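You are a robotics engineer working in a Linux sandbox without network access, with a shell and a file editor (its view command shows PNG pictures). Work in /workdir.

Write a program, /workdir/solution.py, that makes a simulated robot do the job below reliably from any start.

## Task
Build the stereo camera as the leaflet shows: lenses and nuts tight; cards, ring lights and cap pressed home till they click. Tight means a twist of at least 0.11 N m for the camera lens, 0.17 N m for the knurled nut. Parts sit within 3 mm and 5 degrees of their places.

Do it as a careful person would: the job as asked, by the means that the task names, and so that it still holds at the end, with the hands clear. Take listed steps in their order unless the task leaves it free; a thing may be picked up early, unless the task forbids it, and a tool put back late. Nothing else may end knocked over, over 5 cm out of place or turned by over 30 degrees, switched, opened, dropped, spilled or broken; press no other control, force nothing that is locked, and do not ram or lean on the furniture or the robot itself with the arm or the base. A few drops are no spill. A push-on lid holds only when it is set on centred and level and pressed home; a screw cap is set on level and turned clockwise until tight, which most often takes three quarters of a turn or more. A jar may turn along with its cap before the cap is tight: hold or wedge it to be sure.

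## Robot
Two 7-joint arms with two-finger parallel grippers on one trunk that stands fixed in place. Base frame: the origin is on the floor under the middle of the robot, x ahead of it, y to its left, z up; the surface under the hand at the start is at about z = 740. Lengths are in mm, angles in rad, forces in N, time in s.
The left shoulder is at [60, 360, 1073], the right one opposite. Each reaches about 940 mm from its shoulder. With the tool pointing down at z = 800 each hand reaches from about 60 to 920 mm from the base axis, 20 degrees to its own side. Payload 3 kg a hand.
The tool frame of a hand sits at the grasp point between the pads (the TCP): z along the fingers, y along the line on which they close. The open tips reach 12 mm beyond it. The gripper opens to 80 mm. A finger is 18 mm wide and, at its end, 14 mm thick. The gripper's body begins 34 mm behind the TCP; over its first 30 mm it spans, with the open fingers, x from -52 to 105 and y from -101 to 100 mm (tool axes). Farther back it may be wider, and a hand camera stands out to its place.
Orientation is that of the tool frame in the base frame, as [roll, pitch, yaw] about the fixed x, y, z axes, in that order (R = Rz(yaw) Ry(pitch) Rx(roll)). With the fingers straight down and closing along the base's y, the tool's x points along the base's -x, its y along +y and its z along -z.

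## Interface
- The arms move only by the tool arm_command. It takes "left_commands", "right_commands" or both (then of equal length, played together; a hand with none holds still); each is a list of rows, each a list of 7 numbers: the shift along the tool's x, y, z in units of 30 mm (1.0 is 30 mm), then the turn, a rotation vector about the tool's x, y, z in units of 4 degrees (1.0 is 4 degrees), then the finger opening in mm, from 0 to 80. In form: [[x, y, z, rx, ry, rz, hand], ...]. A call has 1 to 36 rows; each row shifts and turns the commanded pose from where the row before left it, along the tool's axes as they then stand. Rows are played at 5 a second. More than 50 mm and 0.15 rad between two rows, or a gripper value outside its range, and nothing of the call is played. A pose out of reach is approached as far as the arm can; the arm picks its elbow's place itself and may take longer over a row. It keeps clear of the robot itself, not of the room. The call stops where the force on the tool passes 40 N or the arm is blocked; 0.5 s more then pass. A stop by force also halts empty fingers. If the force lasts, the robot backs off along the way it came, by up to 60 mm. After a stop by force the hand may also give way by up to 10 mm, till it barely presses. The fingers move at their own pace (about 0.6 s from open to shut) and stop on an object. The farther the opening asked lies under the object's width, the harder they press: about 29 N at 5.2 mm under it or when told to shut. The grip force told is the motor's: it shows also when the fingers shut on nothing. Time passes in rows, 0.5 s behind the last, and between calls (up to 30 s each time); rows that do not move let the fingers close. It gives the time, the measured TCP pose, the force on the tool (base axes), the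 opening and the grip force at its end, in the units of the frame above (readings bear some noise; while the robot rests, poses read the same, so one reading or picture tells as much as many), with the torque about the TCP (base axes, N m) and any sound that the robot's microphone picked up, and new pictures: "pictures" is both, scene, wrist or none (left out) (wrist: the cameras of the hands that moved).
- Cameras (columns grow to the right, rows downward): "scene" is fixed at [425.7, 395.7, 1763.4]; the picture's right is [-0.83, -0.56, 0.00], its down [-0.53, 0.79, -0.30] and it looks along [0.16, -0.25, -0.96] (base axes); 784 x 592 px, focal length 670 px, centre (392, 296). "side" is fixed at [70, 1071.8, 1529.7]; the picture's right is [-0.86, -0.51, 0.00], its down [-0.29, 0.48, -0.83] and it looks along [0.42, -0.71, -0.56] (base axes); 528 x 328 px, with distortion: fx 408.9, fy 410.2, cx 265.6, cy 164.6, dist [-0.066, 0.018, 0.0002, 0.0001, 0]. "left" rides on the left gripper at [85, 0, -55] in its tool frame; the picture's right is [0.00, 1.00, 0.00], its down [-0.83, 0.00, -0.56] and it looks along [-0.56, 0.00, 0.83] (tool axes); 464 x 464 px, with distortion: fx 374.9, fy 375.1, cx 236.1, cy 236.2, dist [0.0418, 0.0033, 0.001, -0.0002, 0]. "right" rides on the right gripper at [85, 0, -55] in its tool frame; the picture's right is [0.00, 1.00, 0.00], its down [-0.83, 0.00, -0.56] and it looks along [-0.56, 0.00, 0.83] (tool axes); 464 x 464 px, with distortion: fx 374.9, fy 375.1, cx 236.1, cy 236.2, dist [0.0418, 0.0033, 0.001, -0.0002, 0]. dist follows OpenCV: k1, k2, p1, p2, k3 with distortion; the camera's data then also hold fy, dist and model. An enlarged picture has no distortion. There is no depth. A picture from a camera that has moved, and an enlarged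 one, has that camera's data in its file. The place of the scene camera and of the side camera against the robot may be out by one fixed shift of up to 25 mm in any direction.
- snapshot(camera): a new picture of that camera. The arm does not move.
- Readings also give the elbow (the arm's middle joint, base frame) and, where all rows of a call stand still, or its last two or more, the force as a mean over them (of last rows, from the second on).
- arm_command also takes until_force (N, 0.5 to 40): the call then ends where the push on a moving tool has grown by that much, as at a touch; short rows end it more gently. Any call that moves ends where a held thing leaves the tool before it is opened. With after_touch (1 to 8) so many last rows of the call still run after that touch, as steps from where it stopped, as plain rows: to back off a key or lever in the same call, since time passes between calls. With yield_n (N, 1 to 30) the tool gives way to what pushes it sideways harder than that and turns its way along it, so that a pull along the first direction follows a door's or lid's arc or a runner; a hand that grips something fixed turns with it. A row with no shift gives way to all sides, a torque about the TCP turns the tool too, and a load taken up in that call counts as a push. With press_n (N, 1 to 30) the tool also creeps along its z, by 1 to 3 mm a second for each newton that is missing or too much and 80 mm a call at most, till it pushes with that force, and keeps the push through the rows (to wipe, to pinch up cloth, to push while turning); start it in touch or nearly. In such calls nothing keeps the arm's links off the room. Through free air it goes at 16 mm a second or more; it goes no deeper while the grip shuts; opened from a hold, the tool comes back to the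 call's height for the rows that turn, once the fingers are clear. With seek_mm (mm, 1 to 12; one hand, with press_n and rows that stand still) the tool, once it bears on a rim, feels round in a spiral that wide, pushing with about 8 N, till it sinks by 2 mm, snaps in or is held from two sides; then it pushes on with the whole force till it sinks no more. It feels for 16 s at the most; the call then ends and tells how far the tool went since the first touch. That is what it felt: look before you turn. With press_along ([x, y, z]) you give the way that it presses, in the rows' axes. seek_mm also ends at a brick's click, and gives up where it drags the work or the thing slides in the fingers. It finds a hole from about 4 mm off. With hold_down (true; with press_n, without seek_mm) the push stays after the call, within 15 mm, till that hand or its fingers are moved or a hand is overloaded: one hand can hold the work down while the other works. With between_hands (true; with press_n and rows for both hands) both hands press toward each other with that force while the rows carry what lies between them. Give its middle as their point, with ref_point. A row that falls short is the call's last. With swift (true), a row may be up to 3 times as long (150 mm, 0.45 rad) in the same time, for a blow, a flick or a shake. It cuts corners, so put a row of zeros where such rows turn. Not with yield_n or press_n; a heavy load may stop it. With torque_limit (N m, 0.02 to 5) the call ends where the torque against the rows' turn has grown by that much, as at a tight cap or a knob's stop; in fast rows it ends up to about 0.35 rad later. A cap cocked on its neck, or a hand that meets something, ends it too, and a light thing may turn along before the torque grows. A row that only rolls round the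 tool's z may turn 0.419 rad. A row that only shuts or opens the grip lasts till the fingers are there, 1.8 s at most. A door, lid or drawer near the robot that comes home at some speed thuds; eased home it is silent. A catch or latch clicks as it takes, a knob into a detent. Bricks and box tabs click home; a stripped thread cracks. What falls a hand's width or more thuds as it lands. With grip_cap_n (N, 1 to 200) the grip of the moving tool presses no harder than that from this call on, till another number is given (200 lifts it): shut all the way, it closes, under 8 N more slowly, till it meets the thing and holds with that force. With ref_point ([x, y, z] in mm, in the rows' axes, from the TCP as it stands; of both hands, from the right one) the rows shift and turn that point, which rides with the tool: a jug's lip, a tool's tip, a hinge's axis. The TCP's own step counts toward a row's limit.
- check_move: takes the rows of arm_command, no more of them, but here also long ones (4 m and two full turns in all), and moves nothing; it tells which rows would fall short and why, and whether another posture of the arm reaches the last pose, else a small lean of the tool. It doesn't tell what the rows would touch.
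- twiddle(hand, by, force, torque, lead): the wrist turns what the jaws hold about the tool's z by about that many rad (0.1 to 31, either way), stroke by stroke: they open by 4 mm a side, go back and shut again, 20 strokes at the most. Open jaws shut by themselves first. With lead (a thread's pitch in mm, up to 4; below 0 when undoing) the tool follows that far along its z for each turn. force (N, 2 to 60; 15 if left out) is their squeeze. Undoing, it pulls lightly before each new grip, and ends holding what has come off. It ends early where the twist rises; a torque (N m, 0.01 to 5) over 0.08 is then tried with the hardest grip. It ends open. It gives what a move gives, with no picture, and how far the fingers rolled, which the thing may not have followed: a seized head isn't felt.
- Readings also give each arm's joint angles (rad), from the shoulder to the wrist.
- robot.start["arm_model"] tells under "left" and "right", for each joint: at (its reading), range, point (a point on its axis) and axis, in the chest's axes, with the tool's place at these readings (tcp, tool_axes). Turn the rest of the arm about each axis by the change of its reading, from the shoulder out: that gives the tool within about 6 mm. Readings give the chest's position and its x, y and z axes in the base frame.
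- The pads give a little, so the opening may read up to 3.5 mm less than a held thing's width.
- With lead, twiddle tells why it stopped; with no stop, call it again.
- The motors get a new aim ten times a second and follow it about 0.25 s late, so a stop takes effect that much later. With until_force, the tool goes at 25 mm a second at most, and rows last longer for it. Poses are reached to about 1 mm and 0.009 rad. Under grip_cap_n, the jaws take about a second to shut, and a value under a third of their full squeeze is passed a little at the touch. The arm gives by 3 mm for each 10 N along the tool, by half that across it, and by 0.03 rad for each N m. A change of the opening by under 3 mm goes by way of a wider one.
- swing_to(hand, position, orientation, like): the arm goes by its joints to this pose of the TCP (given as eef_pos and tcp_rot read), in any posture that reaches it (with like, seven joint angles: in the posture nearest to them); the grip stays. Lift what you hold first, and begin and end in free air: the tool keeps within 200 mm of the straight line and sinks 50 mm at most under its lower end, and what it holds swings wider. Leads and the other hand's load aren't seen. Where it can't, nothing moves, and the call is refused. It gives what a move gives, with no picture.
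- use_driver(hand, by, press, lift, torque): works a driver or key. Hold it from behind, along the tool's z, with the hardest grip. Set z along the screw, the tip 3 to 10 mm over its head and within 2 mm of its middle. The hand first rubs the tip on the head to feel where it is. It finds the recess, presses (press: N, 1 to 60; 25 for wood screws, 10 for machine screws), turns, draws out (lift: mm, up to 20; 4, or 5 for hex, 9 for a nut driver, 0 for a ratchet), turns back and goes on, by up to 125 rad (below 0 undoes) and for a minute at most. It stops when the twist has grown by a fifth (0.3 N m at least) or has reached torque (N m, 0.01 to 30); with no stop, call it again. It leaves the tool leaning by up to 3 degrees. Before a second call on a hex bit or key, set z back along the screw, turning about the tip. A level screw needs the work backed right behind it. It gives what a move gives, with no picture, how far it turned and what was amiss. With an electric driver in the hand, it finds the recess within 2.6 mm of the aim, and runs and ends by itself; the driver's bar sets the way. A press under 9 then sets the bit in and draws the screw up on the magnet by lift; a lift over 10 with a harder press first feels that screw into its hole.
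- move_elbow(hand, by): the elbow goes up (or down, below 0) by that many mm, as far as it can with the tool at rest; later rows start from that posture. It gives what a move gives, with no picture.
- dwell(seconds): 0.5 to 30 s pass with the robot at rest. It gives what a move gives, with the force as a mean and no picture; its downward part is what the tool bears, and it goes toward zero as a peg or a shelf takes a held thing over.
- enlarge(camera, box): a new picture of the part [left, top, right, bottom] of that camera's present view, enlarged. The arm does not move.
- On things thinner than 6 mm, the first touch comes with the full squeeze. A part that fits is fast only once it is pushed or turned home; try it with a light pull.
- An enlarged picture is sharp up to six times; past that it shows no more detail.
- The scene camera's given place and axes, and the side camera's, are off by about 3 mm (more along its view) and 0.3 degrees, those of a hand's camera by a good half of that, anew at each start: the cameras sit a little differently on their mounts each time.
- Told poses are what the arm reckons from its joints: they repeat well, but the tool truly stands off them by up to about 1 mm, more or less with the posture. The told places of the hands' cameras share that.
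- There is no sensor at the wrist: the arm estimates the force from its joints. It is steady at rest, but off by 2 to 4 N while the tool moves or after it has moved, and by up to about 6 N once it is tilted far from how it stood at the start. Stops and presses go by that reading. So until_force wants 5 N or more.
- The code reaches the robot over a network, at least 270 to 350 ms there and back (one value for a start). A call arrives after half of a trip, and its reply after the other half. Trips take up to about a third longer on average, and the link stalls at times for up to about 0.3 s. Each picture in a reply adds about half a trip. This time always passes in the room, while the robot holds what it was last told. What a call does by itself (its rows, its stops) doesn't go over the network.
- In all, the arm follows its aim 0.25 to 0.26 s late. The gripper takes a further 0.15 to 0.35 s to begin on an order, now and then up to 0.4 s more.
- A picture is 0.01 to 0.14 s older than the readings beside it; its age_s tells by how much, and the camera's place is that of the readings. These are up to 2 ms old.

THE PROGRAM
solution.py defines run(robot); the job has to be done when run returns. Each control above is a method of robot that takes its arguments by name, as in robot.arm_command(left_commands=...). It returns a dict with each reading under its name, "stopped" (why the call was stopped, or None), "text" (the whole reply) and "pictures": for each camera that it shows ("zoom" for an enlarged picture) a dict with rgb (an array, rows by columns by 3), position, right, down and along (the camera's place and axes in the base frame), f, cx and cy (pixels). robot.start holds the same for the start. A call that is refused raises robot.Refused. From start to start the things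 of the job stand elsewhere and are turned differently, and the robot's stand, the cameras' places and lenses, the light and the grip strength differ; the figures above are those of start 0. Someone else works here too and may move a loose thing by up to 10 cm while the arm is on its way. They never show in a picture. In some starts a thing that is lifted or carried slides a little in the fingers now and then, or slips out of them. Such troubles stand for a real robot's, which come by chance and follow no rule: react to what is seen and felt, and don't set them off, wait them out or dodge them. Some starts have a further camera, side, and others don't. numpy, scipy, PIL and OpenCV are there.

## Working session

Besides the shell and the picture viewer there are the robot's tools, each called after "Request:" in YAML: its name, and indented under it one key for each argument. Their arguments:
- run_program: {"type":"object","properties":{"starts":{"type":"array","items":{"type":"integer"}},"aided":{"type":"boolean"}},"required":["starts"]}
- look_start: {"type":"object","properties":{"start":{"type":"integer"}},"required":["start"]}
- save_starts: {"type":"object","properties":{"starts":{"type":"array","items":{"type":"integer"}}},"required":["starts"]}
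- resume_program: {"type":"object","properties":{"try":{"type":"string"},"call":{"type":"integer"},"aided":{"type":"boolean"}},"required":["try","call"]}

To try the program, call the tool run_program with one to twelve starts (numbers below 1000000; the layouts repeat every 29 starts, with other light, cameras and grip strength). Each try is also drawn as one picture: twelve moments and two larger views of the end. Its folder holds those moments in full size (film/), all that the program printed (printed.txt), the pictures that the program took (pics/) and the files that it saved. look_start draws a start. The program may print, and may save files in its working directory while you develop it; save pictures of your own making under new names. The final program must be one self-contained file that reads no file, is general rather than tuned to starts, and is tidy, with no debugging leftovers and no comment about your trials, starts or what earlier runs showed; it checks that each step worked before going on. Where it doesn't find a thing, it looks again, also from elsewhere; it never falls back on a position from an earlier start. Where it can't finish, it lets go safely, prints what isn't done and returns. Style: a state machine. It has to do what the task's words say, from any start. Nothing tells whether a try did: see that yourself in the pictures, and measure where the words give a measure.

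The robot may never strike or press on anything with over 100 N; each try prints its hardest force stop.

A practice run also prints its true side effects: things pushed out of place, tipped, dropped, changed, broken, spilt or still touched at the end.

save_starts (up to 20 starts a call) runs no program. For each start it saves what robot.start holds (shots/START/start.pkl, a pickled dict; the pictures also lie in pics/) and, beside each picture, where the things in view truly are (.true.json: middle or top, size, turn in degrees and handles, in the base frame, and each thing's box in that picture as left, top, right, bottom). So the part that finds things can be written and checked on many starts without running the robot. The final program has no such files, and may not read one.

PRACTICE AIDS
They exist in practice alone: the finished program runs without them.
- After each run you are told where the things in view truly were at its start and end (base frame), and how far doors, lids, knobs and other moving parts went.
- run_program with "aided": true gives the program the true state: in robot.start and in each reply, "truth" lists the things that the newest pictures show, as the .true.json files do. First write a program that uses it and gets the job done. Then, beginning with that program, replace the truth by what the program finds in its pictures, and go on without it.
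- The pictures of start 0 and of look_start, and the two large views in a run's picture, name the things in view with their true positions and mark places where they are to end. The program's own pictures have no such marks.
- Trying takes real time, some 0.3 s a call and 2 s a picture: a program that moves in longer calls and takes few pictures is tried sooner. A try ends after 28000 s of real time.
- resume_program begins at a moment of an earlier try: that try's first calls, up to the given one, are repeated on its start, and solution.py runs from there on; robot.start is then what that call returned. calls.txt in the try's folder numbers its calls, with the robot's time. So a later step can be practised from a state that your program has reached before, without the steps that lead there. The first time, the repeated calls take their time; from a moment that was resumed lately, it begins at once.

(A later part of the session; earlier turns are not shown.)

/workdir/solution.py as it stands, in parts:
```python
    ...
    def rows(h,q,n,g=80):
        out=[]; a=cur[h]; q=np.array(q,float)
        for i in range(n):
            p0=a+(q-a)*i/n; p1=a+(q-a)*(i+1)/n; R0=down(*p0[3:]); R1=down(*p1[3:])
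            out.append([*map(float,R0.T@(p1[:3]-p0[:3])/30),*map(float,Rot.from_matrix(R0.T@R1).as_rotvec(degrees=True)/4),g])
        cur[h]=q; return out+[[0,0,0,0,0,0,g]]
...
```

```bash
cd /workdir; cat > lib1.py <<'EOF'
import numpy as np, cv2, pickle
from scipy.spatial.transform import Rotation as Rot
LOG=open('log.txt','w')
def log(*a): LOG.write(' '.join(str(x) for x in a)+'\n'); LOG.flush()
def down(yaw=0,tilt=0):
    return Rot.from_euler('z',yaw,degrees=True).as_matrix()@np.diag([-1.,1,-1])@Rot.from_euler('y',tilt,degrees=True).as_matrix()
BASE=np.array([559,181.]); BY=88.8
def U(u): return BASE+u*np.array([np.cos(np.radians(BY)),np.sin(np.radians(BY))])
class Arm:
    def __init__(s,robot,h):
        s.r=robot; s.h=h; s.q=np.array([*robot.start[h+'_eef_pos'],0,0.]); s.g=80; s.rows=[]
    def to(s,x=None,y=None,z=None,yaw=None,tilt=None,step=48,turn=8.4,g=None):
        if g is not None: s.g=g
        q=np.array([a if b is None else b for a,b in zip(s.q,(x,y,z,yaw,tilt))]); a=s.q
        n=max(1,int(np.ceil(max(np.linalg.norm((q-a)[:3])/step,np.linalg.norm((q-a)[3:])/turn))))
        for i in range(n):
            p0=a+(q-a)*i/n; p1=a+(q-a)*(i+1)/n; R0=down(*p0[3:]); R1=down(*p1[3:])
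            s.rows.append([*map(float,R0.T@(p1[:3]-p0[:3])/30),*map(float,Rot.from_matrix(R0.T@R1).as_rotvec(degrees=True)/4),s.g])
        s.q=q; return s
    def hold(s,n=1,g=None):
        if g is not None: s.g=g
        s.rows+=[[0,0,0,0,0,0,s.g]]*n; return s
    def run(s,tag='',**kw):
        rows,s.rows=s.rows,[]
        while len(rows)>36:
            s.r.arm_command(**{s.h+'_commands':rows[:36]},swift=kw.get('swift',False)); rows=rows[36:]
        if 'press_n' in kw: kw['press_along']=[float(v) for v in down(*s.q[3:]).T@[0,0,-1.]]
        r=s.r.arm_command(**{s.h+'_commands':rows},**kw); s.show(tag,r,len(rows))
        if r['stopped'] or 'press_n' in kw:
            s.q[2]=r[s.h+'_eef_pos'][2]
            if r['stopped'] and 'until_force' not in kw: s.q[3]=s.yaw(r)
        return r
    def yaw(s,r):
        y=Rot.from_euler('xyz',r[s.h+'_tcp_rot']).as_matrix()[:,1]; a=np.degrees(np.arctan2(-y[0],y[1])); return (a-s.q[3]+180)%360-180+s.q[3]
    def show(s,tag,r,n=0):
        h=s.h; log(tag,n,'t',r['t'],r[h+'_eef_pos'],round(s.yaw(r),1),'F',r.get(h+'_mean force',r[h+'_wrist_force']),'T',r[h+'_wrist_torque'],'w',r[h+'_grip_width'],r[h+'_grip_force'],'q567',r[h+'_joint angles'][4:],
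          [l[:130] for l in r['text'].split('\n') if not l.startswith(('left_','right_','chest','t:','left joints','right joints'))])
    def tr(s,*names,cam=None):
        r=s.r.snapshot(camera=cam or s.h)
        log('    truth',[(t['name'][-6:],t['centre'],t['yaw'],t['tilt'],t['foot_top_z'][0]) for t in r['truth'] if any(n in t['name'] for n in names) and np.linalg.norm(np.array(t['centre'][:2])-s.q[:2])<170])
    def torque(s,n=8):
        T=[s.r.dwell(seconds=0.5)[s.h+'_wrist_torque'][2] for i in range(n)]; log('    Tz',np.round(np.mean(T),3),np.round(np.std(T),3))
    def pick(s,xy,z,yaw,w,tilt=0,up=880):
        s.to(z=max(s.q[2],up),step=80).to(*xy,up,yaw,tilt,step=80,turn=18,g=w).to(z=z+25,step=80).run('over',swift=True)
        s.to(z=z,step=12).hold().hold(1,0).to(z=z+10).to(z=up).run('picked')
    def above(s,xy,z,yaw,tilt=0):
        s.to(*xy,None,yaw,tilt,step=70,turn=16).to(z=z).hold().run('above',swift=True)
    def rel(s,w,up=890):
        s.hold(1,w).to(z=up).run('released')
EOF
cat lib1.py > solution.py; cat >> solution.py <<'EOF'
def run(robot):
    v={494:0,464:1,481:2,557:3,542:4,493:5}[int(robot.start['left_eef_pos'][0])]
    L=Arm(robot,'left'); R=Arm(robot,'right')
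    if v==5:
        L.pick((592,382),765,59,46); L.above(U(75),792,BY-90); L.to(z=770,step=3).run('touch',until_force=6); L.rel(46); L.to(450,500,1000).run()
        R.pick((605,-233),766,0,46); R.above(U(75),826,170); R.to(z=805,step=3).run('touch',until_force=6)
        for i in range(6):
            r=R.to(yaw=-70,turn=20).run('turn',torque_limit=0.08); R.tr('camera lens','base')
            if r['stopped']: break
            R.hold(1,38).to(yaw=170,turn=23).hold().hold(1,0).run('back')
        R.torque()
        for i in range(14):
            if R.q[3]<-70: R.hold(1,38).to(yaw=170,turn=23).hold().hold(1,0).run('back')
            R.to(yaw=R.q[3]-5,turn=3).hold().run('step'); R.torque(5); R.tr('camera lens','base','cube')
        return
    if v==4:
        L.pick(U(0),757,BY,80); L.above((500,150),770,BY-60); L.to(z=750,step=3).run('touch',until_force=8); L.rel(80); L.tr('base'); return
    L.pick((774,221),804,67,72,up=905); L.above(U(0),836,BY); L.to(z=810,step=4).run('touch',until_force=8); L.rel(72,900)
    if v==3:
        L.to(450,500,1000).run()
        R.pick((702,-49),756,0,50); R.above(U(-75),860,0); robot.enlarge(camera='right',box=[126,200,346,420]); R.to(z=835,step=3).run('touch',until_force=6); R.rel(50); R.tr('filter','hood')
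        R.pick((538,-28),756,0,70); R.above(U(-75),870,0); robot.enlarge(camera='right',box=[126,200,346,420]); R.to(z=835,step=3).run('touch',until_force=6)
        for i in range(8):
            r=R.to(z=R.q[2]-1.5).hold(2).run('step')
            if r['right_mean force'][2]>30: break
        R.rel(70,900); R.tr('light','hood','filter')
        R.pick((646,-2),756,0,46); R.above(U(0),865,0); robot.enlarge(camera='right',box=[126,200,346,420]); R.to(z=835,step=3).run('touch',until_force=6)
        for i in range(8):
            r=R.to(z=R.q[2]-1.5).hold(2).run('step')
            if r['right_mean force'][2]>30: break
        R.rel(46,900); R.tr('cap','hood'); return
    tilt=(-27,28,-27)[v]; mid=BY-180 if tilt<0 else BY
    L.pick((572,481),757,-90 if tilt<0 else 0,40,tilt); robot.enlarge(camera='left',box=[126,240,346,460])
    L.above(U(141),800,mid+20,tilt); robot.enlarge(camera='left',box=[126,200,346,420])
    L.to(z=770,step=3).run('touch',until_force=6); L.tr('nut')
    L.to(yaw=mid-40).run('turn',press_n=4); L.tr('nut')
    hi=mid+40 if tilt<0 else mid+25
    for i in range(30):
        sw=v==2
        L.hold(1,33).to(yaw=hi,z=L.q[2]-0.2,turn=21 if sw else 8.4).hold().hold(1,0).run('back',swift=sw)
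        r=L.to(yaw=mid-40,turn=8.4).run('turn',torque_limit=(0.2,0.15,0.3)[v])
        if i%3==0 or r['stopped']: L.tr('nut','base')
        if r['stopped'] and i>5: break
    L.torque()
    for i in range(10):
        if L.q[3]<mid-36: L.hold(1,33).to(yaw=hi).hold().hold(1,0).run('back')
        L.to(yaw=L.q[3]-4,turn=3).hold().run('step'); L.torque(5); L.tr('nut','base')
EOF
```

```text
(no output)
```

Request:
run_program:
  starts: [0,29,58,87,116,145]
  aided: true

```text
start 0: the program ran to its end; ended at 362 s after 163 calls; force stops 0; side effects: sc nut0 is still touched; picture: runs/011_start0/film.png
truly, at the start (base frame, mm): camera base middle [559.0, 181.0, 752.0], turned 89.0 degrees; camera cube middle [592.0, 382.0, 759.0], turned 149.0 degrees; camera cube middle [844.0, 499.0, 759.0], turned -112.0 degrees; pattern projector middle [831.0, 428.0, 771.0], turned -128.0 degrees; camera hood middle [774.0, 221.0, 782.0], turned -113.0 degrees; lens filter middle [802.0, -45.0, 747.0], turned -93.0 degrees; lens filter middle [702.0, -49.0, 747.0], turned 156.0 degrees; image card middle [725.0, 410.0, 769.0], turned -90.0 degrees; power card middle [725.0, 470.0, 769.0], turned -90.0 degrees; camera lens middle [605.0, -233.0, 755.0], turned -65.0 degrees; camera lens middle [752.0, -197.0, 755.0], turned 3.0 degrees; knurled nut middle [572.0, 481.0, 748.0], turned 138.0 degrees; ring light middle [538.0, -28.0, 749.0], turned -76.0 degrees; knurled nut middle [659.0, 308.0, 748.0], turned -15.0 degrees; ring light middle [491.0, -152.0, 749.0], turned -33.0 degrees; projector cap middle [646.0, -2.0, 747.0], turned 78.0 degrees
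truly, at the end (base frame, mm): camera base middle [558.0, 180.0, 752.0], turned 88.0 degrees; camera cube middle [592.0, 382.0, 759.0], turned 149.0 degrees; camera cube middle [844.0, 499.0, 759.0], turned -112.0 degrees; pattern projector middle [831.0, 428.0, 771.0], turned -128.0 degrees; camera hood middle [557.0, 181.0, 794.0], turned -92.0 degrees; lens filter middle [802.0, -45.0, 747.0], turned -93.0 degrees; lens filter middle [702.0, -49.0, 747.0], turned 156.0 degrees; image card middle [725.0, 410.0, 769.0], turned -90.0 degrees; power card middle [725.0, 470.0, 769.0], turned -90.0 degrees; camera lens middle [605.0, -233.0, 755.0], turned -65.0 degrees; camera lens middle [752.0, -197.0, 755.0], turned 3.0 degrees; knurled nut middle [563.0, 320.0, 765.0], turned 123.0 degrees; ring light middle [538.0, -28.0, 749.0], turned -76.0 degrees; knurled nut middle [659.0, 308.0, 748.0], turned -15.0 degrees; ring light middle [491.0, -152.0, 749.0], turned -33.0 degrees; projector cap middle [646.0, -2.0, 747.0], turned 78.0 degrees

start 29: the program ran to its end; ended at 317 s after 158 calls; force stops 0; side effects: sc nut0 is still touched; picture: runs/011_start29/film.png
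truly, at the start (base frame, mm): camera base middle [559.0, 181.0, 752.0], turned 89.0 degrees; camera cube middle [592.0, 382.0, 759.0], turned 149.0 degrees; camera cube middle [844.0, 499.0, 759.0], turned -112.0 degrees; pattern projector middle [831.0, 428.0, 771.0], turned -128.0 degrees; camera hood middle [774.0, 221.0, 782.0], turned -113.0 degrees; lens filter middle [802.0, -45.0, 747.0], turned -93.0 degrees; lens filter middle [702.0, -49.0, 747.0], turned 156.0 degrees; image card middle [725.0, 410.0, 769.0], turned -90.0 degrees; power card middle [725.0, 470.0, 769.0], turned -90.0 degrees; camera lens middle [605.0, -233.0, 755.0], turned -65.0 degrees; camera lens middle [752.0, -197.0, 755.0], turned 3.0 degrees; knurled nut middle [572.0, 481.0, 748.0], turned 138.0 degrees; ring light middle [538.0, -28.0, 749.0], turned -76.0 degrees; knurled nut middle [659.0, 308.0, 748.0], turned -15.0 degrees; ring light middle [491.0, -152.0, 749.0], turned -33.0 degrees; projector cap middle [646.0, -2.0, 747.0], turned 78.0 degrees
truly, at the end (base frame, mm): camera base middle [559.0, 182.0, 752.0], turned 89.0 degrees; camera cube middle [592.0, 382.0, 759.0], turned 149.0 degrees; camera cube middle [844.0, 499.0, 759.0], turned -112.0 degrees; pattern projector middle [831.0, 428.0, 771.0], turned -128.0 degrees; camera hood middle [556.0, 98.0, 802.0], turned -91.0 degrees; lens filter middle [802.0, -45.0, 747.0], turned -93.0 degrees; lens filter middle [702.0, -49.0, 747.0], turned 156.0 degrees; image card middle [725.0, 410.0, 769.0], turned -90.0 degrees; power card middle [725.0, 470.0, 769.0], turned -90.0 degrees; camera lens middle [605.0, -233.0, 755.0], turned -65.0 degrees; camera lens middle [752.0, -197.0, 755.0], turned 3.0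 degrees; knurled nut middle [561.0, 322.0, 766.0], turned -110.0 degrees; ring light middle [538.0, -29.0, 749.0], turned -76.0 degrees; knurled nut middle [659.0, 308.0, 748.0], turned -15.0 degrees; ring light middle [491.0, -152.0, 749.0], turned -33.0 degrees; projector cap middle [646.0, -2.0, 747.0], turned 78.0 degrees

start 58: the program ran to its end; ended at 327 s after 163 calls; force stops 0; side effects: none; picture: runs/011_start58/film.png
truly, at the start (base frame, mm): camera base middle [559.0, 181.0, 752.0], turned 89.0 degrees; camera cube middle [592.0, 382.0, 759.0], turned 149.0 degrees; camera cube middle [844.0, 499.0, 759.0], turned -112.0 degrees; pattern projector middle [831.0, 428.0, 771.0], turned -128.0 degrees; camera hood middle [774.0, 222.0, 782.0], turned -113.0 degrees; lens filter middle [802.0, -45.0, 747.0], turned -93.0 degrees; lens filter middle [702.0, -49.0, 747.0], turned 156.0 degrees; image card middle [725.0, 410.0, 769.0], turned -90.0 degrees; power card middle [725.0, 470.0, 769.0], turned -90.0 degrees; camera lens middle [605.0, -233.0, 755.0], turned -65.0 degrees; camera lens middle [752.0, -197.0, 755.0], turned 3.0 degrees; knurled nut middle [572.0, 481.0, 748.0], turned 138.0 degrees; ring light middle [538.0, -28.0, 749.0], turned -76.0 degrees; knurled nut middle [658.0, 309.0, 748.0], turned -15.0 degrees; ring light middle [491.0, -152.0, 749.0], turned -33.0 degrees; projector cap middle [646.0, -2.0, 747.0], turned 78.0 degrees
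truly, at the end (base frame, mm): camera base middle [559.0, 181.0, 752.0], turned 89.0 degrees; camera cube middle [592.0, 382.0, 759.0], turned 148.0 degrees; camera cube middle [844.0, 499.0, 759.0], turned -112.0 degrees; pattern projector middle [831.0, 428.0, 771.0], turned -128.0 degrees; camera hood middle [559.0, 181.0, 794.0], turned -91.0 degrees; lens filter middle [802.0, -45.0, 747.0], turned -93.0 degrees; lens filter middle [702.0, -49.0, 747.0], turned 156.0 degrees; image card middle [725.0, 410.0, 769.0], turned -90.0 degrees; power card middle [725.0, 470.0, 769.0], turned -90.0 degrees; camera lens middle [605.0, -233.0, 755.0], turned -65.0 degrees; camera lens middle [752.0, -197.0, 755.0], turned 3.0 degrees; knurled nut middle [567.0, 362.0, 748.0], turned -109.0 degrees; ring light middle [538.0, -28.0, 749.0], turned -76.0 degrees; knurled nut middle [658.0, 309.0, 748.0], turned -15.0 degrees; ring light middle [491.0, -152.0, 749.0], turned -33.0 degrees; projector cap middle [646.0, -2.0, 747.0], turned 78.0 degrees

start 87: the program ran to its end; ended at 75 s after 43 calls; force stops 1, the hardest at 40 N; side effects: none; picture: runs/011_start87/film.png
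truly, at the start (base frame, mm): camera base middle [559.0, 181.0, 752.0], turned 89.0 degrees; camera cube middle [592.0, 382.0, 759.0], turned 149.0 degrees; camera cube middle [844.0, 499.0, 759.0], turned -112.0 degrees; pattern projector middle [831.0, 428.0, 771.0], turned -128.0 degrees; camera hood middle [774.0, 221.0, 782.0], turned -113.0 degrees; lens filter middle [802.0, -45.0, 747.0], turned -93.0 degrees; lens filter middle [702.0, -49.0, 747.0], turned 156.0 degrees; image card middle [725.0, 410.0, 769.0], turned -90.0 degrees; power card middle [725.0, 470.0, 769.0], turned -90.0 degrees; camera lens middle [605.0, -233.0, 755.0], turned -65.0 degrees; camera lens middle [752.0, -197.0, 755.0], turned 3.0 degrees; knurled nut middle [572.0, 481.0, 748.0], turned 138.0 degrees; ring light middle [538.0, -28.0, 749.0], turned -76.0 degrees; knurled nut middle [659.0, 308.0, 748.0], turned -15.0 degrees; ring light middle [491.0, -152.0, 749.0], turned -33.0 degrees; projector cap middle [646.0, -2.0, 747.0], turned 78.0 degrees
truly, at the end (base frame, mm): camera base middle [577.0, 311.0, 752.0], turned 89.0 degrees; camera cube middle [597.0, 489.0, 759.0], turned 179.0 degrees; camera cube middle [844.0, 499.0, 759.0], turned -112.0 degrees; pattern projector middle [831.0, 428.0, 771.0], turned -128.0 degrees; camera hood middle [578.0, 312.0, 794.0], turned -92.0 degrees; lens filter middle [802.0, -45.0, 747.0], turned -93.0 degrees; lens filter middle [576.0, 237.0, 837.0], turned 151.0 degrees; image card middle [725.0, 410.0, 769.0], turned -90.0 degrees; power card middle [725.0, 470.0, 769.0], turned -90.0 degrees; camera lens middle [605.0, -233.0, 755.0], turned -65.0 degrees; camera lens middle [752.0, -197.0, 755.0], turned 3.0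 degrees; knurled nut middle [566.0, 498.0, 748.0], turned 161.0 degrees; ring light middle [552.0, 107.0, 749.0], turned -74.0 degrees; knurled nut middle [659.0, 308.0, 748.0], turned -15.0 degrees; ring light middle [491.0, -152.0, 749.0], turned -33.0 degrees; projector cap middle [555.0, 163.0, 763.0], turned 79.0 degrees

start 116: the program ran to its end; ended at 13 s after 6 calls; force stops 0; side effects: none; picture: runs/011_start116/film.png
truly, at the start (base frame, mm): camera base middle [559.0, 181.0, 752.0], turned 89.0 degrees; camera cube middle [592.0, 382.0, 759.0], turned 149.0 degrees; camera cube middle [844.0, 499.0, 759.0], turned -112.0 degrees; pattern projector middle [831.0, 428.0, 771.0], turned -128.0 degrees; camera hood middle [774.0, 221.0, 782.0], turned -113.0 degrees; lens filter middle [802.0, -45.0, 747.0], turned -93.0 degrees; lens filter middle [702.0, -49.0, 747.0], turned 156.0 degrees; image card middle [725.0, 410.0, 769.0], turned -90.0 degrees; power card middle [725.0, 470.0, 769.0], turned -90.0 degrees; camera lens middle [605.0, -233.0, 755.0], turned -65.0 degrees; camera lens middle [752.0, -197.0, 755.0], turned 3.0 degrees; knurled nut middle [572.0, 481.0, 748.0], turned 138.0 degrees; ring light middle [538.0, -28.0, 749.0], turned -76.0 degrees; knurled nut middle [659.0, 308.0, 748.0], turned -15.0 degrees; ring light middle [491.0, -152.0, 749.0], turned -33.0 degrees; projector cap middle [646.0, -2.0, 747.0], turned 78.0 degrees
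truly, at the end (base frame, mm): camera base middle [499.0, 150.0, 752.0], turned 29.0 degrees; camera cube middle [592.0, 382.0, 759.0], turned 149.0 degrees; camera cube middle [844.0, 499.0, 759.0], turned -112.0 degrees; pattern projector middle [831.0, 428.0, 771.0], turned -128.0 degrees; camera hood middle [774.0, 221.0, 782.0], turned -113.0 degrees; lens filter middle [802.0, -45.0, 747.0], turned -93.0 degrees; lens filter middle [702.0, -49.0, 747.0], turned 156.0 degrees; image card middle [725.0, 410.0, 769.0], turned -90.0 degrees; power card middle [725.0, 470.0, 769.0], turned -90.0 degrees; camera lens middle [605.0, -233.0, 755.0], turned -65.0 degrees; camera lens middle [752.0, -197.0, 755.0], turned 3.0 degrees; knurled nut middle [572.0, 481.0, 748.0], turned 138.0 degrees; ring light middle [538.0, -28.0, 749.0], turned -76.0 degrees; knurled nut middle [659.0, 308.0, 748.0], turned -15.0 degrees; ring light middle [491.0, -152.0, 749.0], turned -33.0 degrees; projector cap middle [646.0, -2.0, 747.0], turned 78.0 degrees

start 145: the program ran to its end; ended at 173 s after 122 calls; force stops 0; side effects: sc lens0 is still touched; picture: runs/011_start145/film.png
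truly, at the start (base frame, mm): camera base middle [559.0, 181.0, 752.0], turned 89.0 degrees; camera cube middle [592.0, 382.0, 759.0], turned 149.0 degrees; camera cube middle [844.0, 499.0, 759.0], turned -112.0 degrees; pattern projector middle [831.0, 428.0, 771.0], turned -128.0 degrees; camera hood middle [774.0, 221.0, 782.0], turned -113.0 degrees; lens filter middle [802.0, -45.0, 747.0], turned -93.0 degrees; lens filter middle [702.0, -49.0, 747.0], turned 156.0 degrees; image card middle [725.0, 410.0, 769.0], turned -90.0 degrees; power card middle [725.0, 470.0, 769.0], turned -90.0 degrees; camera lens middle [605.0, -233.0, 755.0], turned -65.0 degrees; camera lens middle [752.0, -197.0, 755.0], turned 3.0 degrees; knurled nut middle [572.0, 481.0, 748.0], turned 138.0 degrees; ring light middle [538.0, -28.0, 749.0], turned -76.0 degrees; knurled nut middle [659.0, 308.0, 748.0], turned -15.0 degrees; ring light middle [491.0, -152.0, 749.0], turned -33.0 degrees; projector cap middle [646.0, -2.0, 747.0], turned 78.0 degrees
truly, at the end (base frame, mm): camera base middle [559.0, 181.0, 752.0], turned 89.0 degrees; camera cube middle [561.0, 256.0, 771.0], turned 88.0 degrees; camera cube middle [844.0, 499.0, 759.0], turned -112.0 degrees; pattern projector middle [831.0, 428.0, 771.0], turned -128.0 degrees; camera hood middle [774.0, 221.0, 782.0], turned -113.0 degrees; lens filter middle [802.0, -45.0, 747.0], turned -93.0 degrees; lens filter middle [702.0, -49.0, 747.0], turned 156.0 degrees; image card middle [725.0, 410.0, 769.0], turned -90.0 degrees; power card middle [725.0, 470.0, 769.0], turned -90.0 degrees; camera lens middle [561.0, 256.0, 802.0], turned -85.0 degrees; camera lens middle [752.0, -197.0, 755.0], turned 3.0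 degrees; knurled nut middle [572.0, 481.0, 748.0], turned 138.0 degrees; ring light middle [538.0, -28.0, 749.0], turned -76.0 degrees; knurled nut middle [659.0, 308.0, 748.0], turned -15.0 degrees; ring light middle [491.0, -152.0, 749.0], turned -33.0 degrees; projector cap middle [646.0, -2.0, 747.0], turned 78.0 degrees
```

```bash
cd /workdir; cut -c1-250 runs/010_start0/log.txt
```

```text
cut: runs/010_start0/log.txt: No such file or directory
```

```bash
cd /workdir; cat > short.sh <<'EOF'
sed -e "s/stopped in row/row/; s/the force on the tool changed by as much as was asked.*/force/; s/ q567 \[[^]]*\]//; s/ (left hand)//; s/ (right hand)//; s/\.0,/,/g; s/\.0\]/]/g" $1 | cut -c1-${2:-170}
EOF
sh short.sh runs/011_start0/log.txt | grep -v "^back" | tail -n +7 | head -90
```

```text
picked 9 t 18.9 [571.6, 481.3, 879.8] -90.1 F [0.7, -1.4, -2.5] T [-0.16, 0.14, 0.1] w 23.7 29.3 []
above 6 t 21.5 [561.9, 322, 799.4] -71.2 F [-0.5, -2, 0.7] T [0.48, 0.01, 0.12] w 23.7 28.7 []
touch 10 t 24.6 [562.1, 322.1, 779.7] -71.2 F [-1, 0.4, 1.1] T [-0.03, -0.08, 0] w 23.7 29.1 ["row 8: force
    truth [('ed nut', [562, 321, 771], 156, 0, 763.0), ('ed nut', [659, 308, 748], -15, 0, 740.0)]
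turn 8 t 27.6 [562.2, 322.2, 779.5] -131.2 F [-1.4, -4.5, 4.8] T [0.19, -0.09, -0.18] w 23.7 28.7 []
    truth [('ed nut', [562, 322, 771], 95, 0, 763.0), ('ed nut', [659, 308, 748], -15, 0, 740.0)]
turn 10 t 36.1 [562, 322.9, 779.1] -131.3 F [-2.6, -0.8, 1.5] T [0.17, -0.24, -0.19] w 24.2 29.0 []
    truth [('a base', [558, 182, 752], 89, 0, 740.0), ('ed nut', [561, 322, 771], 15, 0, 763.0), ('ed nut', [659, 308, 748], -15, 0, 740.0)]
turn 10 t 43.8 [561.9, 322.7, 778.7] -131.2 F [-2.7, -1.5, 1.9] T [0.24, -0.22, -0.12] w 24.2 29.2 []
turn 10 t 51.1 [561.6, 322.8, 778.9] -131.2 F [-4.4, -2.4, 1.4] T [0.31, -0.2, -0.01] w 23.7 29.5 []
turn 10 t 58.2 [561.5, 322.8, 778.6] -131.2 F [-5.7, -2, 3.5] T [0.15, -0.23, 0.03] w 24.2 29.3 []
    truth [('a base', [559, 183, 752], 89, 0, 740.0), ('ed nut', [562, 323, 770], 133, 0, 762.0), ('ed nut', [659, 308, 748], -15, 0, 740.0)]
turn 10 t 67.0 [561.7, 322.9, 778.5] -131.1 F [-3.3, 0.7, 0.4] T [0.21, -0.12, -0.12] w 24.2 28.9 []
turn 10 t 75.2 [562, 322.8, 780.1] -131.4 F [-2.1, -2.5, 4.4] T [0.27, -0.22, 0.2] w 23.7 29.1 []
turn 10 t 82.6 [562.2, 322.5, 778.3] -131.1 F [-0.3, -3, -1.1] T [0.41, 0.09, -0.38] w 24.2 28.6 []
    truth [('a base', [559, 182, 752], 89, 0, 740.0), ('ed nut', [562, 322, 769], -107, 0, 761.0), ('ed nut', [659, 308, 748], -15, 0, 740.0)]
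turn 10 t 90.6 [562, 322.4, 778.9] -131.2 F [-2.5, -0.9, -0.7] T [0.36, -0.22, -0.12] w 24.2 29.2 []
turn 10 t 98.1 [561.8, 322.4, 779.2] -131.3 F [-3.9, -0.8, 0.8] T [0.23, -0.26, -0.04] w 23.7 28.8 []
turn 10 t 106.4 [561.7, 322.3, 778.7] -131.0 F [-2.4, -2.1, -0.7] T [0.4, -0.28, 0.02] w 23.9 28.6 []
    truth [('a base', [559, 182, 753], 89, 0, 740.0), ('ed nut', [562, 322, 769], 12, 0, 761.0), ('ed nut', [659, 308, 748], -15, 0, 740.0)]
turn 10 t 115.0 [562.2, 322.7, 779.3] -131.3 F [-2.7, -0.9, -1.1] T [0.21, -0.01, -0.27] w 24.2 28.6 []
turn 10 t 122.5 [561.8, 322.6, 779.5] -131.0 F [-2.9, -1.2, 1.2] T [0.24, -0.09, -0.09] w 23.7 29.4 []
turn 10 t 129.7 [562.3, 322.8, 779.1] -131.2 F [-3.3, -1.8, 0] T [0.21, -0.25, -0.07] w 23.9 29.2 []
    truth [('a base', [559, 183, 752], 89, 0, 740.0), ('ed nut', [562, 323, 768], 132, 0, 760.0), ('ed nut', [659, 308, 748], -15, 0, 740.0)]
turn 10 t 137.6 [561.9, 322.8, 779.4] -131.1 F [-2.1, 1, -0.4] T [0.16, 0.11, -0.2] w 24.2 29.2 []
turn 10 t 145.0 [562, 322.7, 778.5] -131.3 F [-3.1, -1.9, -0.8] T [0.2, -0.18, 0.1] w 23.7 29.0 []
turn 10 t 152.3 [562.2, 322.8, 778.6] -131.3 F [-2.6, -2.1, 2.5] T [0.15, -0.22, 0.02] w 23.9 29.4 []
    truth [('a base', [559, 183, 752], 89, 0, 740.0), ('ed nut', [562, 323, 767], -108, 0, 759.0), ('ed nut', [659, 308, 748], -15, 0, 740.0)]
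turn 10 t 160.3 [562.2, 322.8, 778.4] -131.0 F [-2.5, -1.9, -0.2] T [0.27, 0.06, -0.09] w 24.2 28.8 []
turn 10 t 167.8 [562.1, 322.8, 779.4] -131.3 F [-2.1, -1.8, 1] T [0.2, 0, -0.07] w 23.7 29.2 []
turn 10 t 175.0 [562.1, 322.6, 778.8] -131.5 F [-2.6, -0.7, 1.4] T [0.17, -0.15, -0.03] w 23.9 28.9 []
    truth [('a base', [559, 183, 752], 89, 0, 740.0), ('ed nut', [562, 323, 767], 12, 0, 759.0), ('ed nut', [659, 308, 748], -15, 0, 740.0)]
turn 10 t 182.8 [562, 322.6, 778.8] -131.3 F [-1.7, -1.5, 0.5] T [0.15, -0.2, -0.08] w 24.2 28.8 []
turn 10 t 190.3 [562.1, 322.6, 778.9] -131.1 F [-1.4, -1.3, 1.3] T [0.13, -0.03, -0.13] w 23.7 29.1 []
turn 10 t 197.8 [561.9, 322.6, 778.6] -131.0 F [-3.2, -0.6, 0.3] T [0.25, -0.3, -0.03] w 23.9 28.3 []
    truth [('a base', [559, 182, 752], 89, 0, 740.0), ('ed nut', [562, 322, 766], 132, 0, 758.0), ('ed nut', [659, 308, 748], -15, 0, 740.0)]
turn 10 t 205.6 [562.1, 322.7, 779.3] -131.1 F [-2.7, 0.1, 0.1] T [0.19, 0.04, -0.13] w 24.2 28.9 []
turn 10 t 213.0 [562.1, 322.7, 778.9] -131.3 F [-3.4, -0.6, 2] T [0.17, -0.28, -0.02] w 23.7 29.2 []
turn 10 t 220.5 [561.9, 322.6, 778.8] -130.9 F [-5.3, -1.4, 0.8] T [0.21, -0.31, -0.05] w 23.9 29.0 []
    truth [('a base', [559, 183, 752], 89, 0, 740.0), ('ed nut', [562, 323, 765], -107, 0, 757.0), ('ed nut', [659, 308, 748], -15, 0, 740.0)]
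turn 10 t 228.5 [561.6, 322.5, 778.8] -131.1 F [-1.7, -1.3, 1] T [0.4, 0.06, -0.07] w 24.2 29.2 []
turn 10 t 235.6 [562.7, 324.2, 779.8] -130.9 F [-1, -0.5, 2.4] T [0.46, 0.02, 0.1] w 23.7 29.0 []
turn 10 t 243.0 [562.4, 323.9, 780] -130.9 F [-1.1, 0.3, 3.8] T [0.56, -0.06, 0.24] w 23.7 28.7 []
    truth [('a base', [558, 183, 752], 89, 0, 740.0), ('ed nut', [562, 323, 765], 127, 0, 757.0), ('ed nut', [659, 308, 748], -15, 0, 740.0)]
turn 10 t 250.7 [563.1, 324, 780] -130.9 F [1.8, 0.2, 3.3] T [0.32, -0.12, 0.06] w 23.5 28.6 []
turn 10 t 258.3 [563.3, 323.8, 779.9] -131.0 F [0.7, 0.1, 0.8] T [0.19, -0.2, 0.12] w 23.5 28.9 []
    Tz -0.04 0.039
step 3 t 275.2 [562, 322.8, 779.4] -54.9 F [1.1, -1.3, 0.2] T [0.22, 0.44, 0.2] w 23.9 29.2 []
    Tz 0.154 0.09
    truth [('a base', [558, 182, 752], 88, 0, 740.0), ('ed nut', [563, 322, 765], 125, 0, 757.0), ('ed nut', [659, 308, 748], -15, 0, 740.0)]
step 3 t 284.1 [562.5, 323, 779.5] -59.0 F [-0.6, 0.7, 0.8] T [0.37, -0.07, 0.21] w 23.9 29.0 []
    Tz 0.118 0.032
    truth [('a base', [558, 181, 752], 88, 0, 740.0), ('ed nut', [563, 321, 765], 124, 0, 757.0), ('ed nut', [659, 308, 748], -15, 0, 740.0)]
step 3 t 293.0 [562.2, 323.4, 779.5] -62.9 F [-1, 1.5, 1.4] T [0.38, 0.05, 0.38] w 23.7 29.4 []
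    Tz 0.25 0.054
    truth [('a base', [558, 181, 752], 88, 0, 740.0), ('ed nut', [563, 321, 765], 124, 0, 757.0), ('ed nut', [659, 308, 748], -15, 0, 740.0)]
step 3 t 301.8 [562.2, 323.5, 779.7] -67.1 F [-0.8, 2.5, 3.2] T [0.19, -0.07, 0.23] w 23.5 29.0 []
    Tz -0.004 0.096
    truth [('a base', [558, 181, 752], 88, 0, 740.0), ('ed nut', [563, 321, 765], 124, 0, 757.0), ('ed nut', [659, 308, 748], -15, 0, 740.0)]
step 3 t 310.5 [562.4, 323.3, 779.8] -71.0 F [0.7, 2, 2.2] T [0.39, -0.04, 0.18] w 23.5 28.9 []
    Tz 0.142 0.024
    truth [('a base', [558, 181, 752], 88, 0, 740.0), ('ed nut', [563, 321, 765], 124, 0, 757.0), ('ed nut', [659, 308, 748], -15, 0, 740.0)]
step 3 t 319.4 [562.5, 322.9, 779.7] -74.6 F [1.7, -1.8, 2.9] T [0.39, -0.1, 0.47] w 23.7 28.8 []
    Tz 0.104 0.087
    truth [('a base', [558, 181, 752], 88, 0, 740.0), ('ed nut', [563, 321, 765], 124, 0, 757.0), ('ed nut', [659, 308, 748], -15, 0, 740.0)]
step 3 t 328.3 [562.7, 322.8, 779.6] -78.8 F [2.1, 0.1, 0.9] T [0.28, 0, 0.05] w 23.7 29.1 []
    Tz 0.044 0.109
    truth [('a base', [558, 181, 752], 88, 0, 740.0), ('ed nut', [563, 320, 765], 123, 0, 757.0), ('ed nut', [659, 308, 748], -15, 0, 740.0)]
step 3 t 337.2 [562.6, 322.8, 779.6] -82.7 F [2.3, 0.1, 1.4] T [-0.01, 0.16, 0.08] w 23.7 29.1 []
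    Tz 0.012 0.07
    truth [('a base', [558, 180, 752], 88, 0, 740.0), ('ed nut', [563, 320, 765], 123, 0, 757.0), ('ed nut', [659, 308, 748], -15, 0, 740.0)]
step 3 t 346.0 [562.7, 322.5, 779.5] -86.9 F [2.9, 0, 2] T [0.27, 0.13, -0.03] w 23.9 29.3 []
    Tz -0.12 0.031
    truth [('a base', [558, 180, 752], 88, 0, 740.0), ('ed nut', [563, 320, 765], 123, 0, 757.0), ('ed nut', [659, 308, 748], -15, 0, 740.0)]
step 3 t 354.8 [562.7, 322.6, 779.4] -91.2 F [-0.3, 0.5, 0.3] T [-0.07, 0.07, -0.04] w 23.9 29.0 []
    Tz -0.138 0.05
    truth [('a base', [558, 180, 752], 88, 0, 740.0), ('ed nut', [563, 320, 765], 123, 0, 757.0), ('ed nut', [659, 308, 748], -15, 0, 740.0)]
```

```bash
cd /workdir; sh short.sh runs/011_start145/log.txt | tail -n +10 | head -44; echo ======; sh short.sh runs/011_start87/log.txt 200 | tail -n +6|head -36; echo =====; sh short.sh runs/011_start116/log.txt; echo ====;  sh short.sh runs/011_start58/log.txt | tail -n +7 | head -12; echo ====; cut -c1-220 runs/011_start29/log.txt | tail -n +7 | head -8
```

```text
touch 7 t 25.3 [562, 255.6, 813.6] 169.7 F [0.5, -2.5, -0.8] T [0.21, 0.07, -0.03] w 29.2 26.5 ["row 7: force
turn 12 t 28.9 [561.7, 255.6, 813.5] -69.7 F [0.2, -0.3, -1.2] T [-0.04, 0.02, 0.01] w 29.2 26.4 []
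    truth [('a base', [559, 181, 752], 89, 0, 740.0), ('a lens', [561, 255, 803], -135, 1, 787.0)]
back 14 t 34.4 [561.3, 256.1, 813.7] 169.8 F [1.27, -0.93, -1.34] T [0.08, 0.17, -0.14] w 28.9 26.3 []
turn 12 t 38.2 [561.3, 255.6, 813.5] -70.7 F [0.2, -0.8, -1.9] T [-0.17, 0.07, 0.01] w 28.9 25.8 ['row 12: the torque grew by the amount asked; the commanded pose is now 
    truth [('a base', [559, 181, 752], 89, 0, 740.0), ('a lens', [560, 256, 802], -15, 1, 786.0)]
    Tz -0.048 0.022
back 14 t 54.2 [561, 255.8, 813.5] 170.2 F [0.36, -1.61, 0.01] T [0.06, 0.09, -0.04] w 28.9 26.3 []
step 3 t 55.6 [561.2, 255.5, 813.5] 165.2 F [1.2, -1.6, -1.1] T [0.16, 0.11, -0.03] w 28.9 26.3 []
    Tz -0.058 0.01
    truth [('a base', [559, 181, 752], 89, 0, 740.0), ('a cube', [561, 256, 771], 87, 0, 752.0), ('a lens', [561, 256, 802], -20, 0, 786.0)]
step 3 t 64.2 [561.3, 255.4, 813.5] 160.1 F [1, -1, -1.1] T [0.04, 0.14, -0.17] w 28.9 25.5 []
    Tz -0.18 0.024
    truth [('a base', [559, 181, 752], 89, 0, 740.0), ('a cube', [561, 256, 771], 87, 0, 752.0), ('a lens', [561, 256, 802], -25, 0, 786.0)]
step 3 t 72.6 [561.3, 255.4, 813.5] 155.3 F [-0.3, -0.9, -0.7] T [0.08, 0.03, -0.14] w 28.9 25.6 []
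    Tz -0.21 0.022
    truth [('a base', [559, 181, 752], 89, 0, 740.0), ('a cube', [561, 256, 771], 87, 0, 752.0), ('a lens', [561, 256, 802], -30, 0, 786.0)]
step 3 t 81.0 [561.3, 255.4, 813.4] 150.0 F [-0.6, -1.8, -1] T [0.1, -0.11, 0.02] w 28.9 26.2 []
    Tz 0.004 0.014
    truth [('a base', [559, 181, 752], 89, 0, 740.0), ('a cube', [561, 256, 771], 87, 0, 752.0), ('a lens', [561, 256, 802], -35, 0, 786.0)]
step 3 t 89.4 [561.3, 255.4, 813.4] 145.1 F [0.6, -0.8, -0.8] T [0.13, -0.02, -0.09] w 28.9 26.2 []
    Tz -0.066 0.016
    truth [('a base', [559, 181, 752], 89, 0, 740.0), ('a cube', [561, 256, 771], 87, 0, 752.0), ('a lens', [561, 256, 802], -40, 0, 786.0)]
step 3 t 97.8 [561.3, 255.5, 813.4] 140.0 F [1.3, -1.9, -0.3] T [0.28, 0.21, 0.02] w 28.9 25.4 []
    Tz -0.03 0.017
    truth [('a base', [559, 181, 752], 89, 0, 740.0), ('a cube', [561, 256, 771], 87, 0, 752.0), ('a lens', [561, 256, 802], -45, 0, 786.0)]
step 3 t 106.3 [561.3, 255.5, 813.4] 135.1 F [1.7, -0.6, -1.4] T [0.08, 0.45, -0.09] w 28.9 26.3 []
    Tz -0.064 0.014
    truth [('a base', [559, 181, 752], 89, 0, 740.0), ('a cube', [561, 256, 771], 87, 0, 752.0), ('a lens', [561, 256, 802], -50, 0, 786.0)]
step 3 t 114.6 [561.8, 255.9, 813.3] 130.2 F [1.5, -0.6, -2.6] T [0.03, 0.16, -0.06] w 28.9 25.9 []
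    Tz -0.11 0.011
    truth [('a base', [559, 181, 752], 89, 0, 740.0), ('a cube', [561, 256, 771], 87, 0, 752.0), ('a lens', [561, 256, 802], -55, 0, 786.0)]
step 3 t 123.0 [561.7, 255.6, 813.2] 125.3 F [0.9, -1.4, -2] T [0.24, 0.22, -0.1] w 28.9 26.7 []
    Tz -0.088 0.02
    truth [('a base', [559, 181, 752], 89, 0, 740.0), ('a cube', [561, 256, 771], 87, 0, 752.0), ('a lens', [561, 256, 802], -60, 0, 786.0)]
step 3 t 131.4 [561.8, 255.6, 813.2] 120.3 F [0.4, -2.7, -2.1] T [0.29, 0.09, -0.03] w 28.9 25.9 []
    Tz -0.09 0.026
    truth [('a base', [559, 181, 752], 89, 0, 740.0), ('a cube', [561, 256, 771], 87, 0, 752.0), ('a lens', [561, 256, 802], -65, 0, 786.0)]
step 3 t 139.9 [561.8, 255.6, 813.2] 115.3 F [0.3, -1.4, -2.8] T [0.03, 0.12, -0.15] w 28.9 26.5 []
    Tz -0.156 0.016
    truth [('a base', [559, 181, 752], 89, 0, 740.0), ('a cube', [561, 256, 771], 87, 0, 752.0), ('a lens', [561, 256, 802], -70, 0, 786.0)]
step 3 t 148.3 [561.7, 255.4, 813.2] 110.2 F [0.5, 0.1, -0.9] T [0.01, 0.18, -0.16] w 28.9 25.6 []
    Tz -0.212 0.033
    truth [('a base', [559, 181, 752], 89, 0, 740.0), ('a cube', [561, 256, 771], 88, 0, 752.0), ('a lens', [561, 256, 802], -75, 0, 786.0)]
======
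 8 t 14.6 [450.6, 500.1, 1000.4] 88.6 F [-2.8, -0.7, 1.4] T [0.11, -0.27, 0] w 71.9 0.1 []
over 7 t 16.9 [702.5, -49, 780.6] -0.1 F [-0.4, -1.5, -0.9] T [0.13, -0.1, 0] w 50.0 0.0 []
picked 9 t 20.2 [702.3, -50, 879.7] 0.0 F [-2.5, -0.9, 0.2] T [-0.11, -0.32, 0.05] w 33.1 25.5 []
above 6 t 22.2 [558.3, 106.2, 859.7] 0.0 F [0.7, -1.3, 1.6] T [0.12, -0.1, -0.03] w 33.1 26.0 []
touch 9 t 24.9 [558.2, 106.2, 847.6] 0.0 F [0, -0.9, 0] T [0, -0.16, 0.07] w 33.1 26.3 ["row 7: force
released 2 t 26.5 [558.1, 105.2, 889.8] -0.1 F [-1.1, -1, -0.9] T [0.03, -0.1, -0.03] w 50.2 0.0 []
    truth [('a hood', [559, 182, 794], -91, 0, 752.0), ('filter', [557, 106, 837], 156, 0, 830.0)]
over 5 t 28.7 [538.6, -27.8, 781] 0.0 F [-0.3, -1.1, 0.3] T [-0.02, -0.07, -0.06] w 70.1 0.2 []
picked 9 t 30.8 [539.2, -25.2, 763] 0.3 F [-0.4, -0.9, 0.7] T [0.12, 0.1, -0.04] w 58.8 0.7 ['stops so far: 1, the hardest at 40 N', 'row 5: the force on the tool passed its limit at 40 N (the reading
above 6 t 32.8 [556.6, 105.6, 874.1] 0.2 F [-0.3, -1.9, 0.8] T [0.05, -0.03, 0.09] w 51.6 25.5 ['stops so far: 1, the hardest at 40 N']
touch 12 t 36.4 [557, 106.2, 839.1] 0.2 F [-2, -1, 0] T [0.01, -0.25, -0.06] w 51.6 26.1 ['stops so far: 1, the hardest at 40 N']
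step 3 t 37.9 [557, 106.4, 837.8] 0.2 F [-0.65, -0.66, 0.98] T [-0.05, -0.09, 0] w 51.6 26.1 ['stops so far: 1, the hardest at 40 N']
step 3 t 39.3 [557, 106.2, 836.3] 0.2 F [-0.88, 0.03, 0.52] T [-0.21, -0.1, -0.04] w 51.6 26.5 ['stops so far: 1, the hardest at 40 N']
step 3 t 40.7 [557.1, 106.4, 835] 0.2 F [-0.82, -1.25, 0.86] T [-0.03, -0.12, -0.05] w 51.6 26.4 ['stops so far: 1, the hardest at 40 N']
step 3 t 42.1 [557, 106.5, 833.4] 0.2 F [0.21, -1.69, 1.07] T [0.02, 0.06, -0.05] w 51.6 25.9 ['stops so far: 1, the hardest at 40 N']
step 3 t 43.5 [557.1, 106.4, 832] 0.2 F [-0.03, -0.86, 0.83] T [-0.06, -0.01, -0.02] w 51.6 26.2 ['stops so far: 1, the hardest at 40 N']
step 3 t 44.9 [556.9, 106.5, 830] 0.2 F [0.37, -0.1, 0.18] T [-0.17, 0, 0.01] w 51.6 26.3 ['stops so far: 1, the hardest at 40 N']
step 3 t 46.3 [557.1, 106.3, 829.1] 0.2 F [-0.73, -0.47, 0.3] T [-0.16, -0.08, -0.03] w 51.6 25.8 ['stops so far: 1, the hardest at 40 N']
step 3 t 47.8 [557.1, 106.6, 827.4] 0.2 F [-1.71, -1.75, -0.07] T [0.06, -0.21, 0.02] w 51.6 25.7 ['stops so far: 1, the hardest at 40 N']
released 3 t 49.6 [557.1, 104.8, 903.3] 0.2 F [-0.8, 0.7, -1] T [-0.14, -0.01, 0.03] w 69.6 0.1 ['stops so far: 1, the hardest at 40 N']
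    truth [('filter', [575, 235, 837], 151, 0, 830.0), (' light', [552, 107, 749], -74, 0, 740.0)]
over 5 t 52.0 [647.1, 0.2, 782.9] 0.2 F [0.1, -0.5, 0.9] T [-0.05, -0.04, 0.01] w 45.6 0.0 ['stops so far: 1, the hardest at 40 N']
picked 9 t 55.2 [646.3, -3.1, 881.7] 0.2 F [-0.4, -0.6, 0.4] T [-0.02, -0.06, -0.08] w 28.9 26.1 ['stops so far: 1, the hardest at 40 N']
above 5 t 57.0 [558.7, 181, 871.2] 0.5 F [-1.3, -0.3, 0.6] T [-0.08, -0.15, 0.13] w 28.9 25.9 ['stops so far: 1, the hardest at 40 N']
touch 10 t 60.5 [558.7, 181, 841.7] 0.5 F [-0.8, -3.2, 0.7] T [0.12, -0.12, 0.12] w 28.9 26.0 ['stops so far: 1, the hardest at 40 N', "row 10: force
step 3 t 62.0 [558.7, 181, 841.7] 0.5 F [-0.45, -2.74, 3.09] T [0.14, -0.01, 0.09] w 28.9 26.3 ['stops so far: 1, the hardest at 40 N']
step 3 t 63.4 [558.7, 181, 841.5] 0.5 F [-1.21, -3.09, 6.52] T [0.07, 0.06, 0.14] w 28.9 26.4 ['stops so far: 1, the hardest at 40 N']
step 3 t 64.8 [558.7, 181, 841.5] 0.5 F [-1.92, -3.9, 8.46] T [0.12, 0.05, 0.16] w 28.9 26.5 ['stops so far: 1, the hardest at 40 N']
step 3 t 66.2 [558.8, 181, 841.4] 0.6 F [-3.56, -6.08, 11.72] T [0.26, 0.04, 0.14] w 28.9 26.3 ['stops so far: 1, the hardest at 40 N']
step 3 t 67.6 [558.8, 181, 841.3] 0.6 F [-4.38, -6.77, 13.4] T [0.27, 0.09, 0.19] w 28.9 26.4 ['stops so far: 1, the hardest at 40 N']
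step 3 t 69.0 [558.9, 181.1, 841.3] 0.6 F [-5.29, -7.68, 15.14] T [0.31, 0.09, 0.18] w 28.9 26.4 ['stops so far: 1, the hardest at 40 N']
step 3 t 70.5 [558.9, 181.1, 841.2] 0.6 F [-6.97, -9.61, 18.51] T [0.4, 0.09, 0.19] w 28.9 26.1 ['stops so far: 1, the hardest at 40 N']
step 3 t 71.9 [558.9, 181.2, 841] 0.7 F [-8.1, -10.35, 20.14] T [0.44, 0.05, 0.19] w 28.9 26.2 ['stops so far: 1, the hardest at 40 N']
released 3 t 74.2 [557.5, 179.7, 899.1] 0.6 F [-0.9, 0.9, 0.4] T [-0.11, -0.1, -0.01] w 45.8 0.1 ['stops so far: 1, the hardest at 40 N']
    truth [('a hood', [578, 312, 794], -92, 0, 752.0), ('or cap', [555, 163, 763], 79, 15, 750.0)]
=====
over 8 t 2.3 [559.1, 180.9, 782.5] 89.0 F [0.1, 1.5, 0.1] T [-0.15, -0.03, -0.07] w 80.1 0.1 []
picked 9 t 5.6 [558.4, 181.2, 880.3] 88.8 F [1.8, 0.6, -7.7] T [-0.06, 0.32, 0.05] w 74.8 41.4 []
above 8 t 8.2 [499.6, 149.9, 769.8] 28.8 F [1.5, 1.4, -8.1] T [-0.07, 0.21, -0.09] w 74.8 40.9 []
touch 7 t 10.5 [500.1, 149.8, 757] 28.8 F [0.2, 0.3, -5.3] T [-0.08, 0.23, -0.06] w 74.8 41.5 ["row 7: force
released 4 t 12.4 [499.9, 149.9, 889.8] 28.8 F [-0.5, 0.4, 1.4] T [-0.01, -0.12, 0.06] w 80.1 0.0 []
    truth [('a base', [499, 150, 752], 29, 0, 740.0)]
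====
picked 9 t 20.4 [573, 480.8, 879.8] -90.1 F [0.8, -1.2, -0.1] T [0.34, -0.21, -0.07] w 23.8 35.2 []
above 6 t 23.3 [562.5, 322.1, 799.6] -71.2 F [1.8, 0.2, 0.8] T [0.16, 0.01, -0.05] w 23.8 34.1 []
touch 10 t 26.2 [562.9, 322.5, 781.7] -71.2 F [1.3, 0, 0.6] T [0.09, -0.05, -0.16] w 23.8 34.7 ["row 8: force
    truth [('ed nut', [563, 323, 773], 157, 0, 765.0), ('ed nut', [658, 309, 748], -15, 0, 740.0)]
turn 8 t 29.3 [563.6, 322.7, 781.8] -131.5 F [0, -1, 6.1] T [0.19, -0.1, -0.11] w 23.8 34.9 []
    truth [('ed nut', [563, 324, 773], 96, 0, 765.0), ('ed nut', [658, 309, 748], -15, 0, 740.0)]
back 7 t 33.4 [562.2, 322.8, 779.8] -51.2 F [1.24, -0.3, 0.51] T [0.08, 0.11, -0.08] w 23.2 34.9 []
turn 10 t 36.5 [563.3, 322.6, 779.5] -131.4 F [-0.7, -0.4, 0.9] T [0.36, -0.17, -0.15] w 23.2 35.0 []
    truth [('a base', [559, 181, 752], 89, 0, 740.0), ('ed nut', [568, 329, 771], 16, 55, 753.0), ('ed nut', [658, 309, 748], -15, 0, 740.0)]
back 7 t 40.4 [563, 323, 780.3] -51.2 F [0.68, 0.65, 0.24] T [0.02, 0.02, -0.08] w 0.0 25.1 []
turn 10 t 43.4 [562.9, 322.5, 779.7] -131.3 F [-0.2, -0.4, 2.4] T [0.26, -0.12, -0.03] w 0.0 25.8 []
back 7 t 46.5 [563, 322.7, 780.6] -51.2 F [0.3, -0.2, -0.84] T [0.15, -0.19, -0.09] w 0.0 26.7 []
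====
picked 9 t 17.9 [571.3, 481.6, 880.1] -0.1 F [-1.8, -0.9, -0.8] T [0.34, -0.03, -0.12] w 23.6 42.2 q567 [-0.117, 1.262, -0.138] []
above 10 t 21.3 [561.6, 322.4, 799.8] 108.6 F [-2.5, -0.1, 1.7] T [0.03, -0.08, 0.27] w 23.6 41.9 q567 [1.075, 0.436, 0.909] []
touch 10 t 24.4 [561.2, 322.0, 779.1] 108.7 F [-4.1, 0.2, 2.8] T [0.18, -0.14, 0.18] w 23.6 41.9 q567 [1.117, 0.408, 0.853] ["stopped in row 9 (left hand): the force on the tool changed by as much as was asked; the comma
    truth [('ed nut', [561.0, 322.0, 771.0], -115.0, 0, 763.0), ('ed nut', [659.0, 308.0, 748.0], -15.0, 0, 740.0)]
turn 8 t 27.4 [561.3, 322.1, 778.9] 48.7 F [-2.8, -2.0, 3.0] T [0.44, -0.14, 0.04] w 23.6 42.1 q567 [0.396, 0.874, 0.51] []
    truth [('ed nut', [561.0, 322.0, 771.0], -175.0, 0, 763.0), ('ed nut', [659.0, 308.0, 748.0], -15.0, 0, 740.0)]
back 11 t 32.1 [560.7, 322.5, 778.0] 113.8 F [-2.86, 0.87, -0.1] T [-0.06, -0.14, 0.01] w 23.6 41.9 q567 [1.211, 0.36, 0.855] []
turn 8 t 34.9 [561.2, 322.4, 778.1] 58.0 F [-2.8, -0.4, -0.1] T [0.22, 0.01, 0.37] w 23.6 42.1 q567 [0.489, 0.812, 0.578] ['stopped in row 8 (left hand): the torque grew by the amount asked; the commanded pose is now the
```

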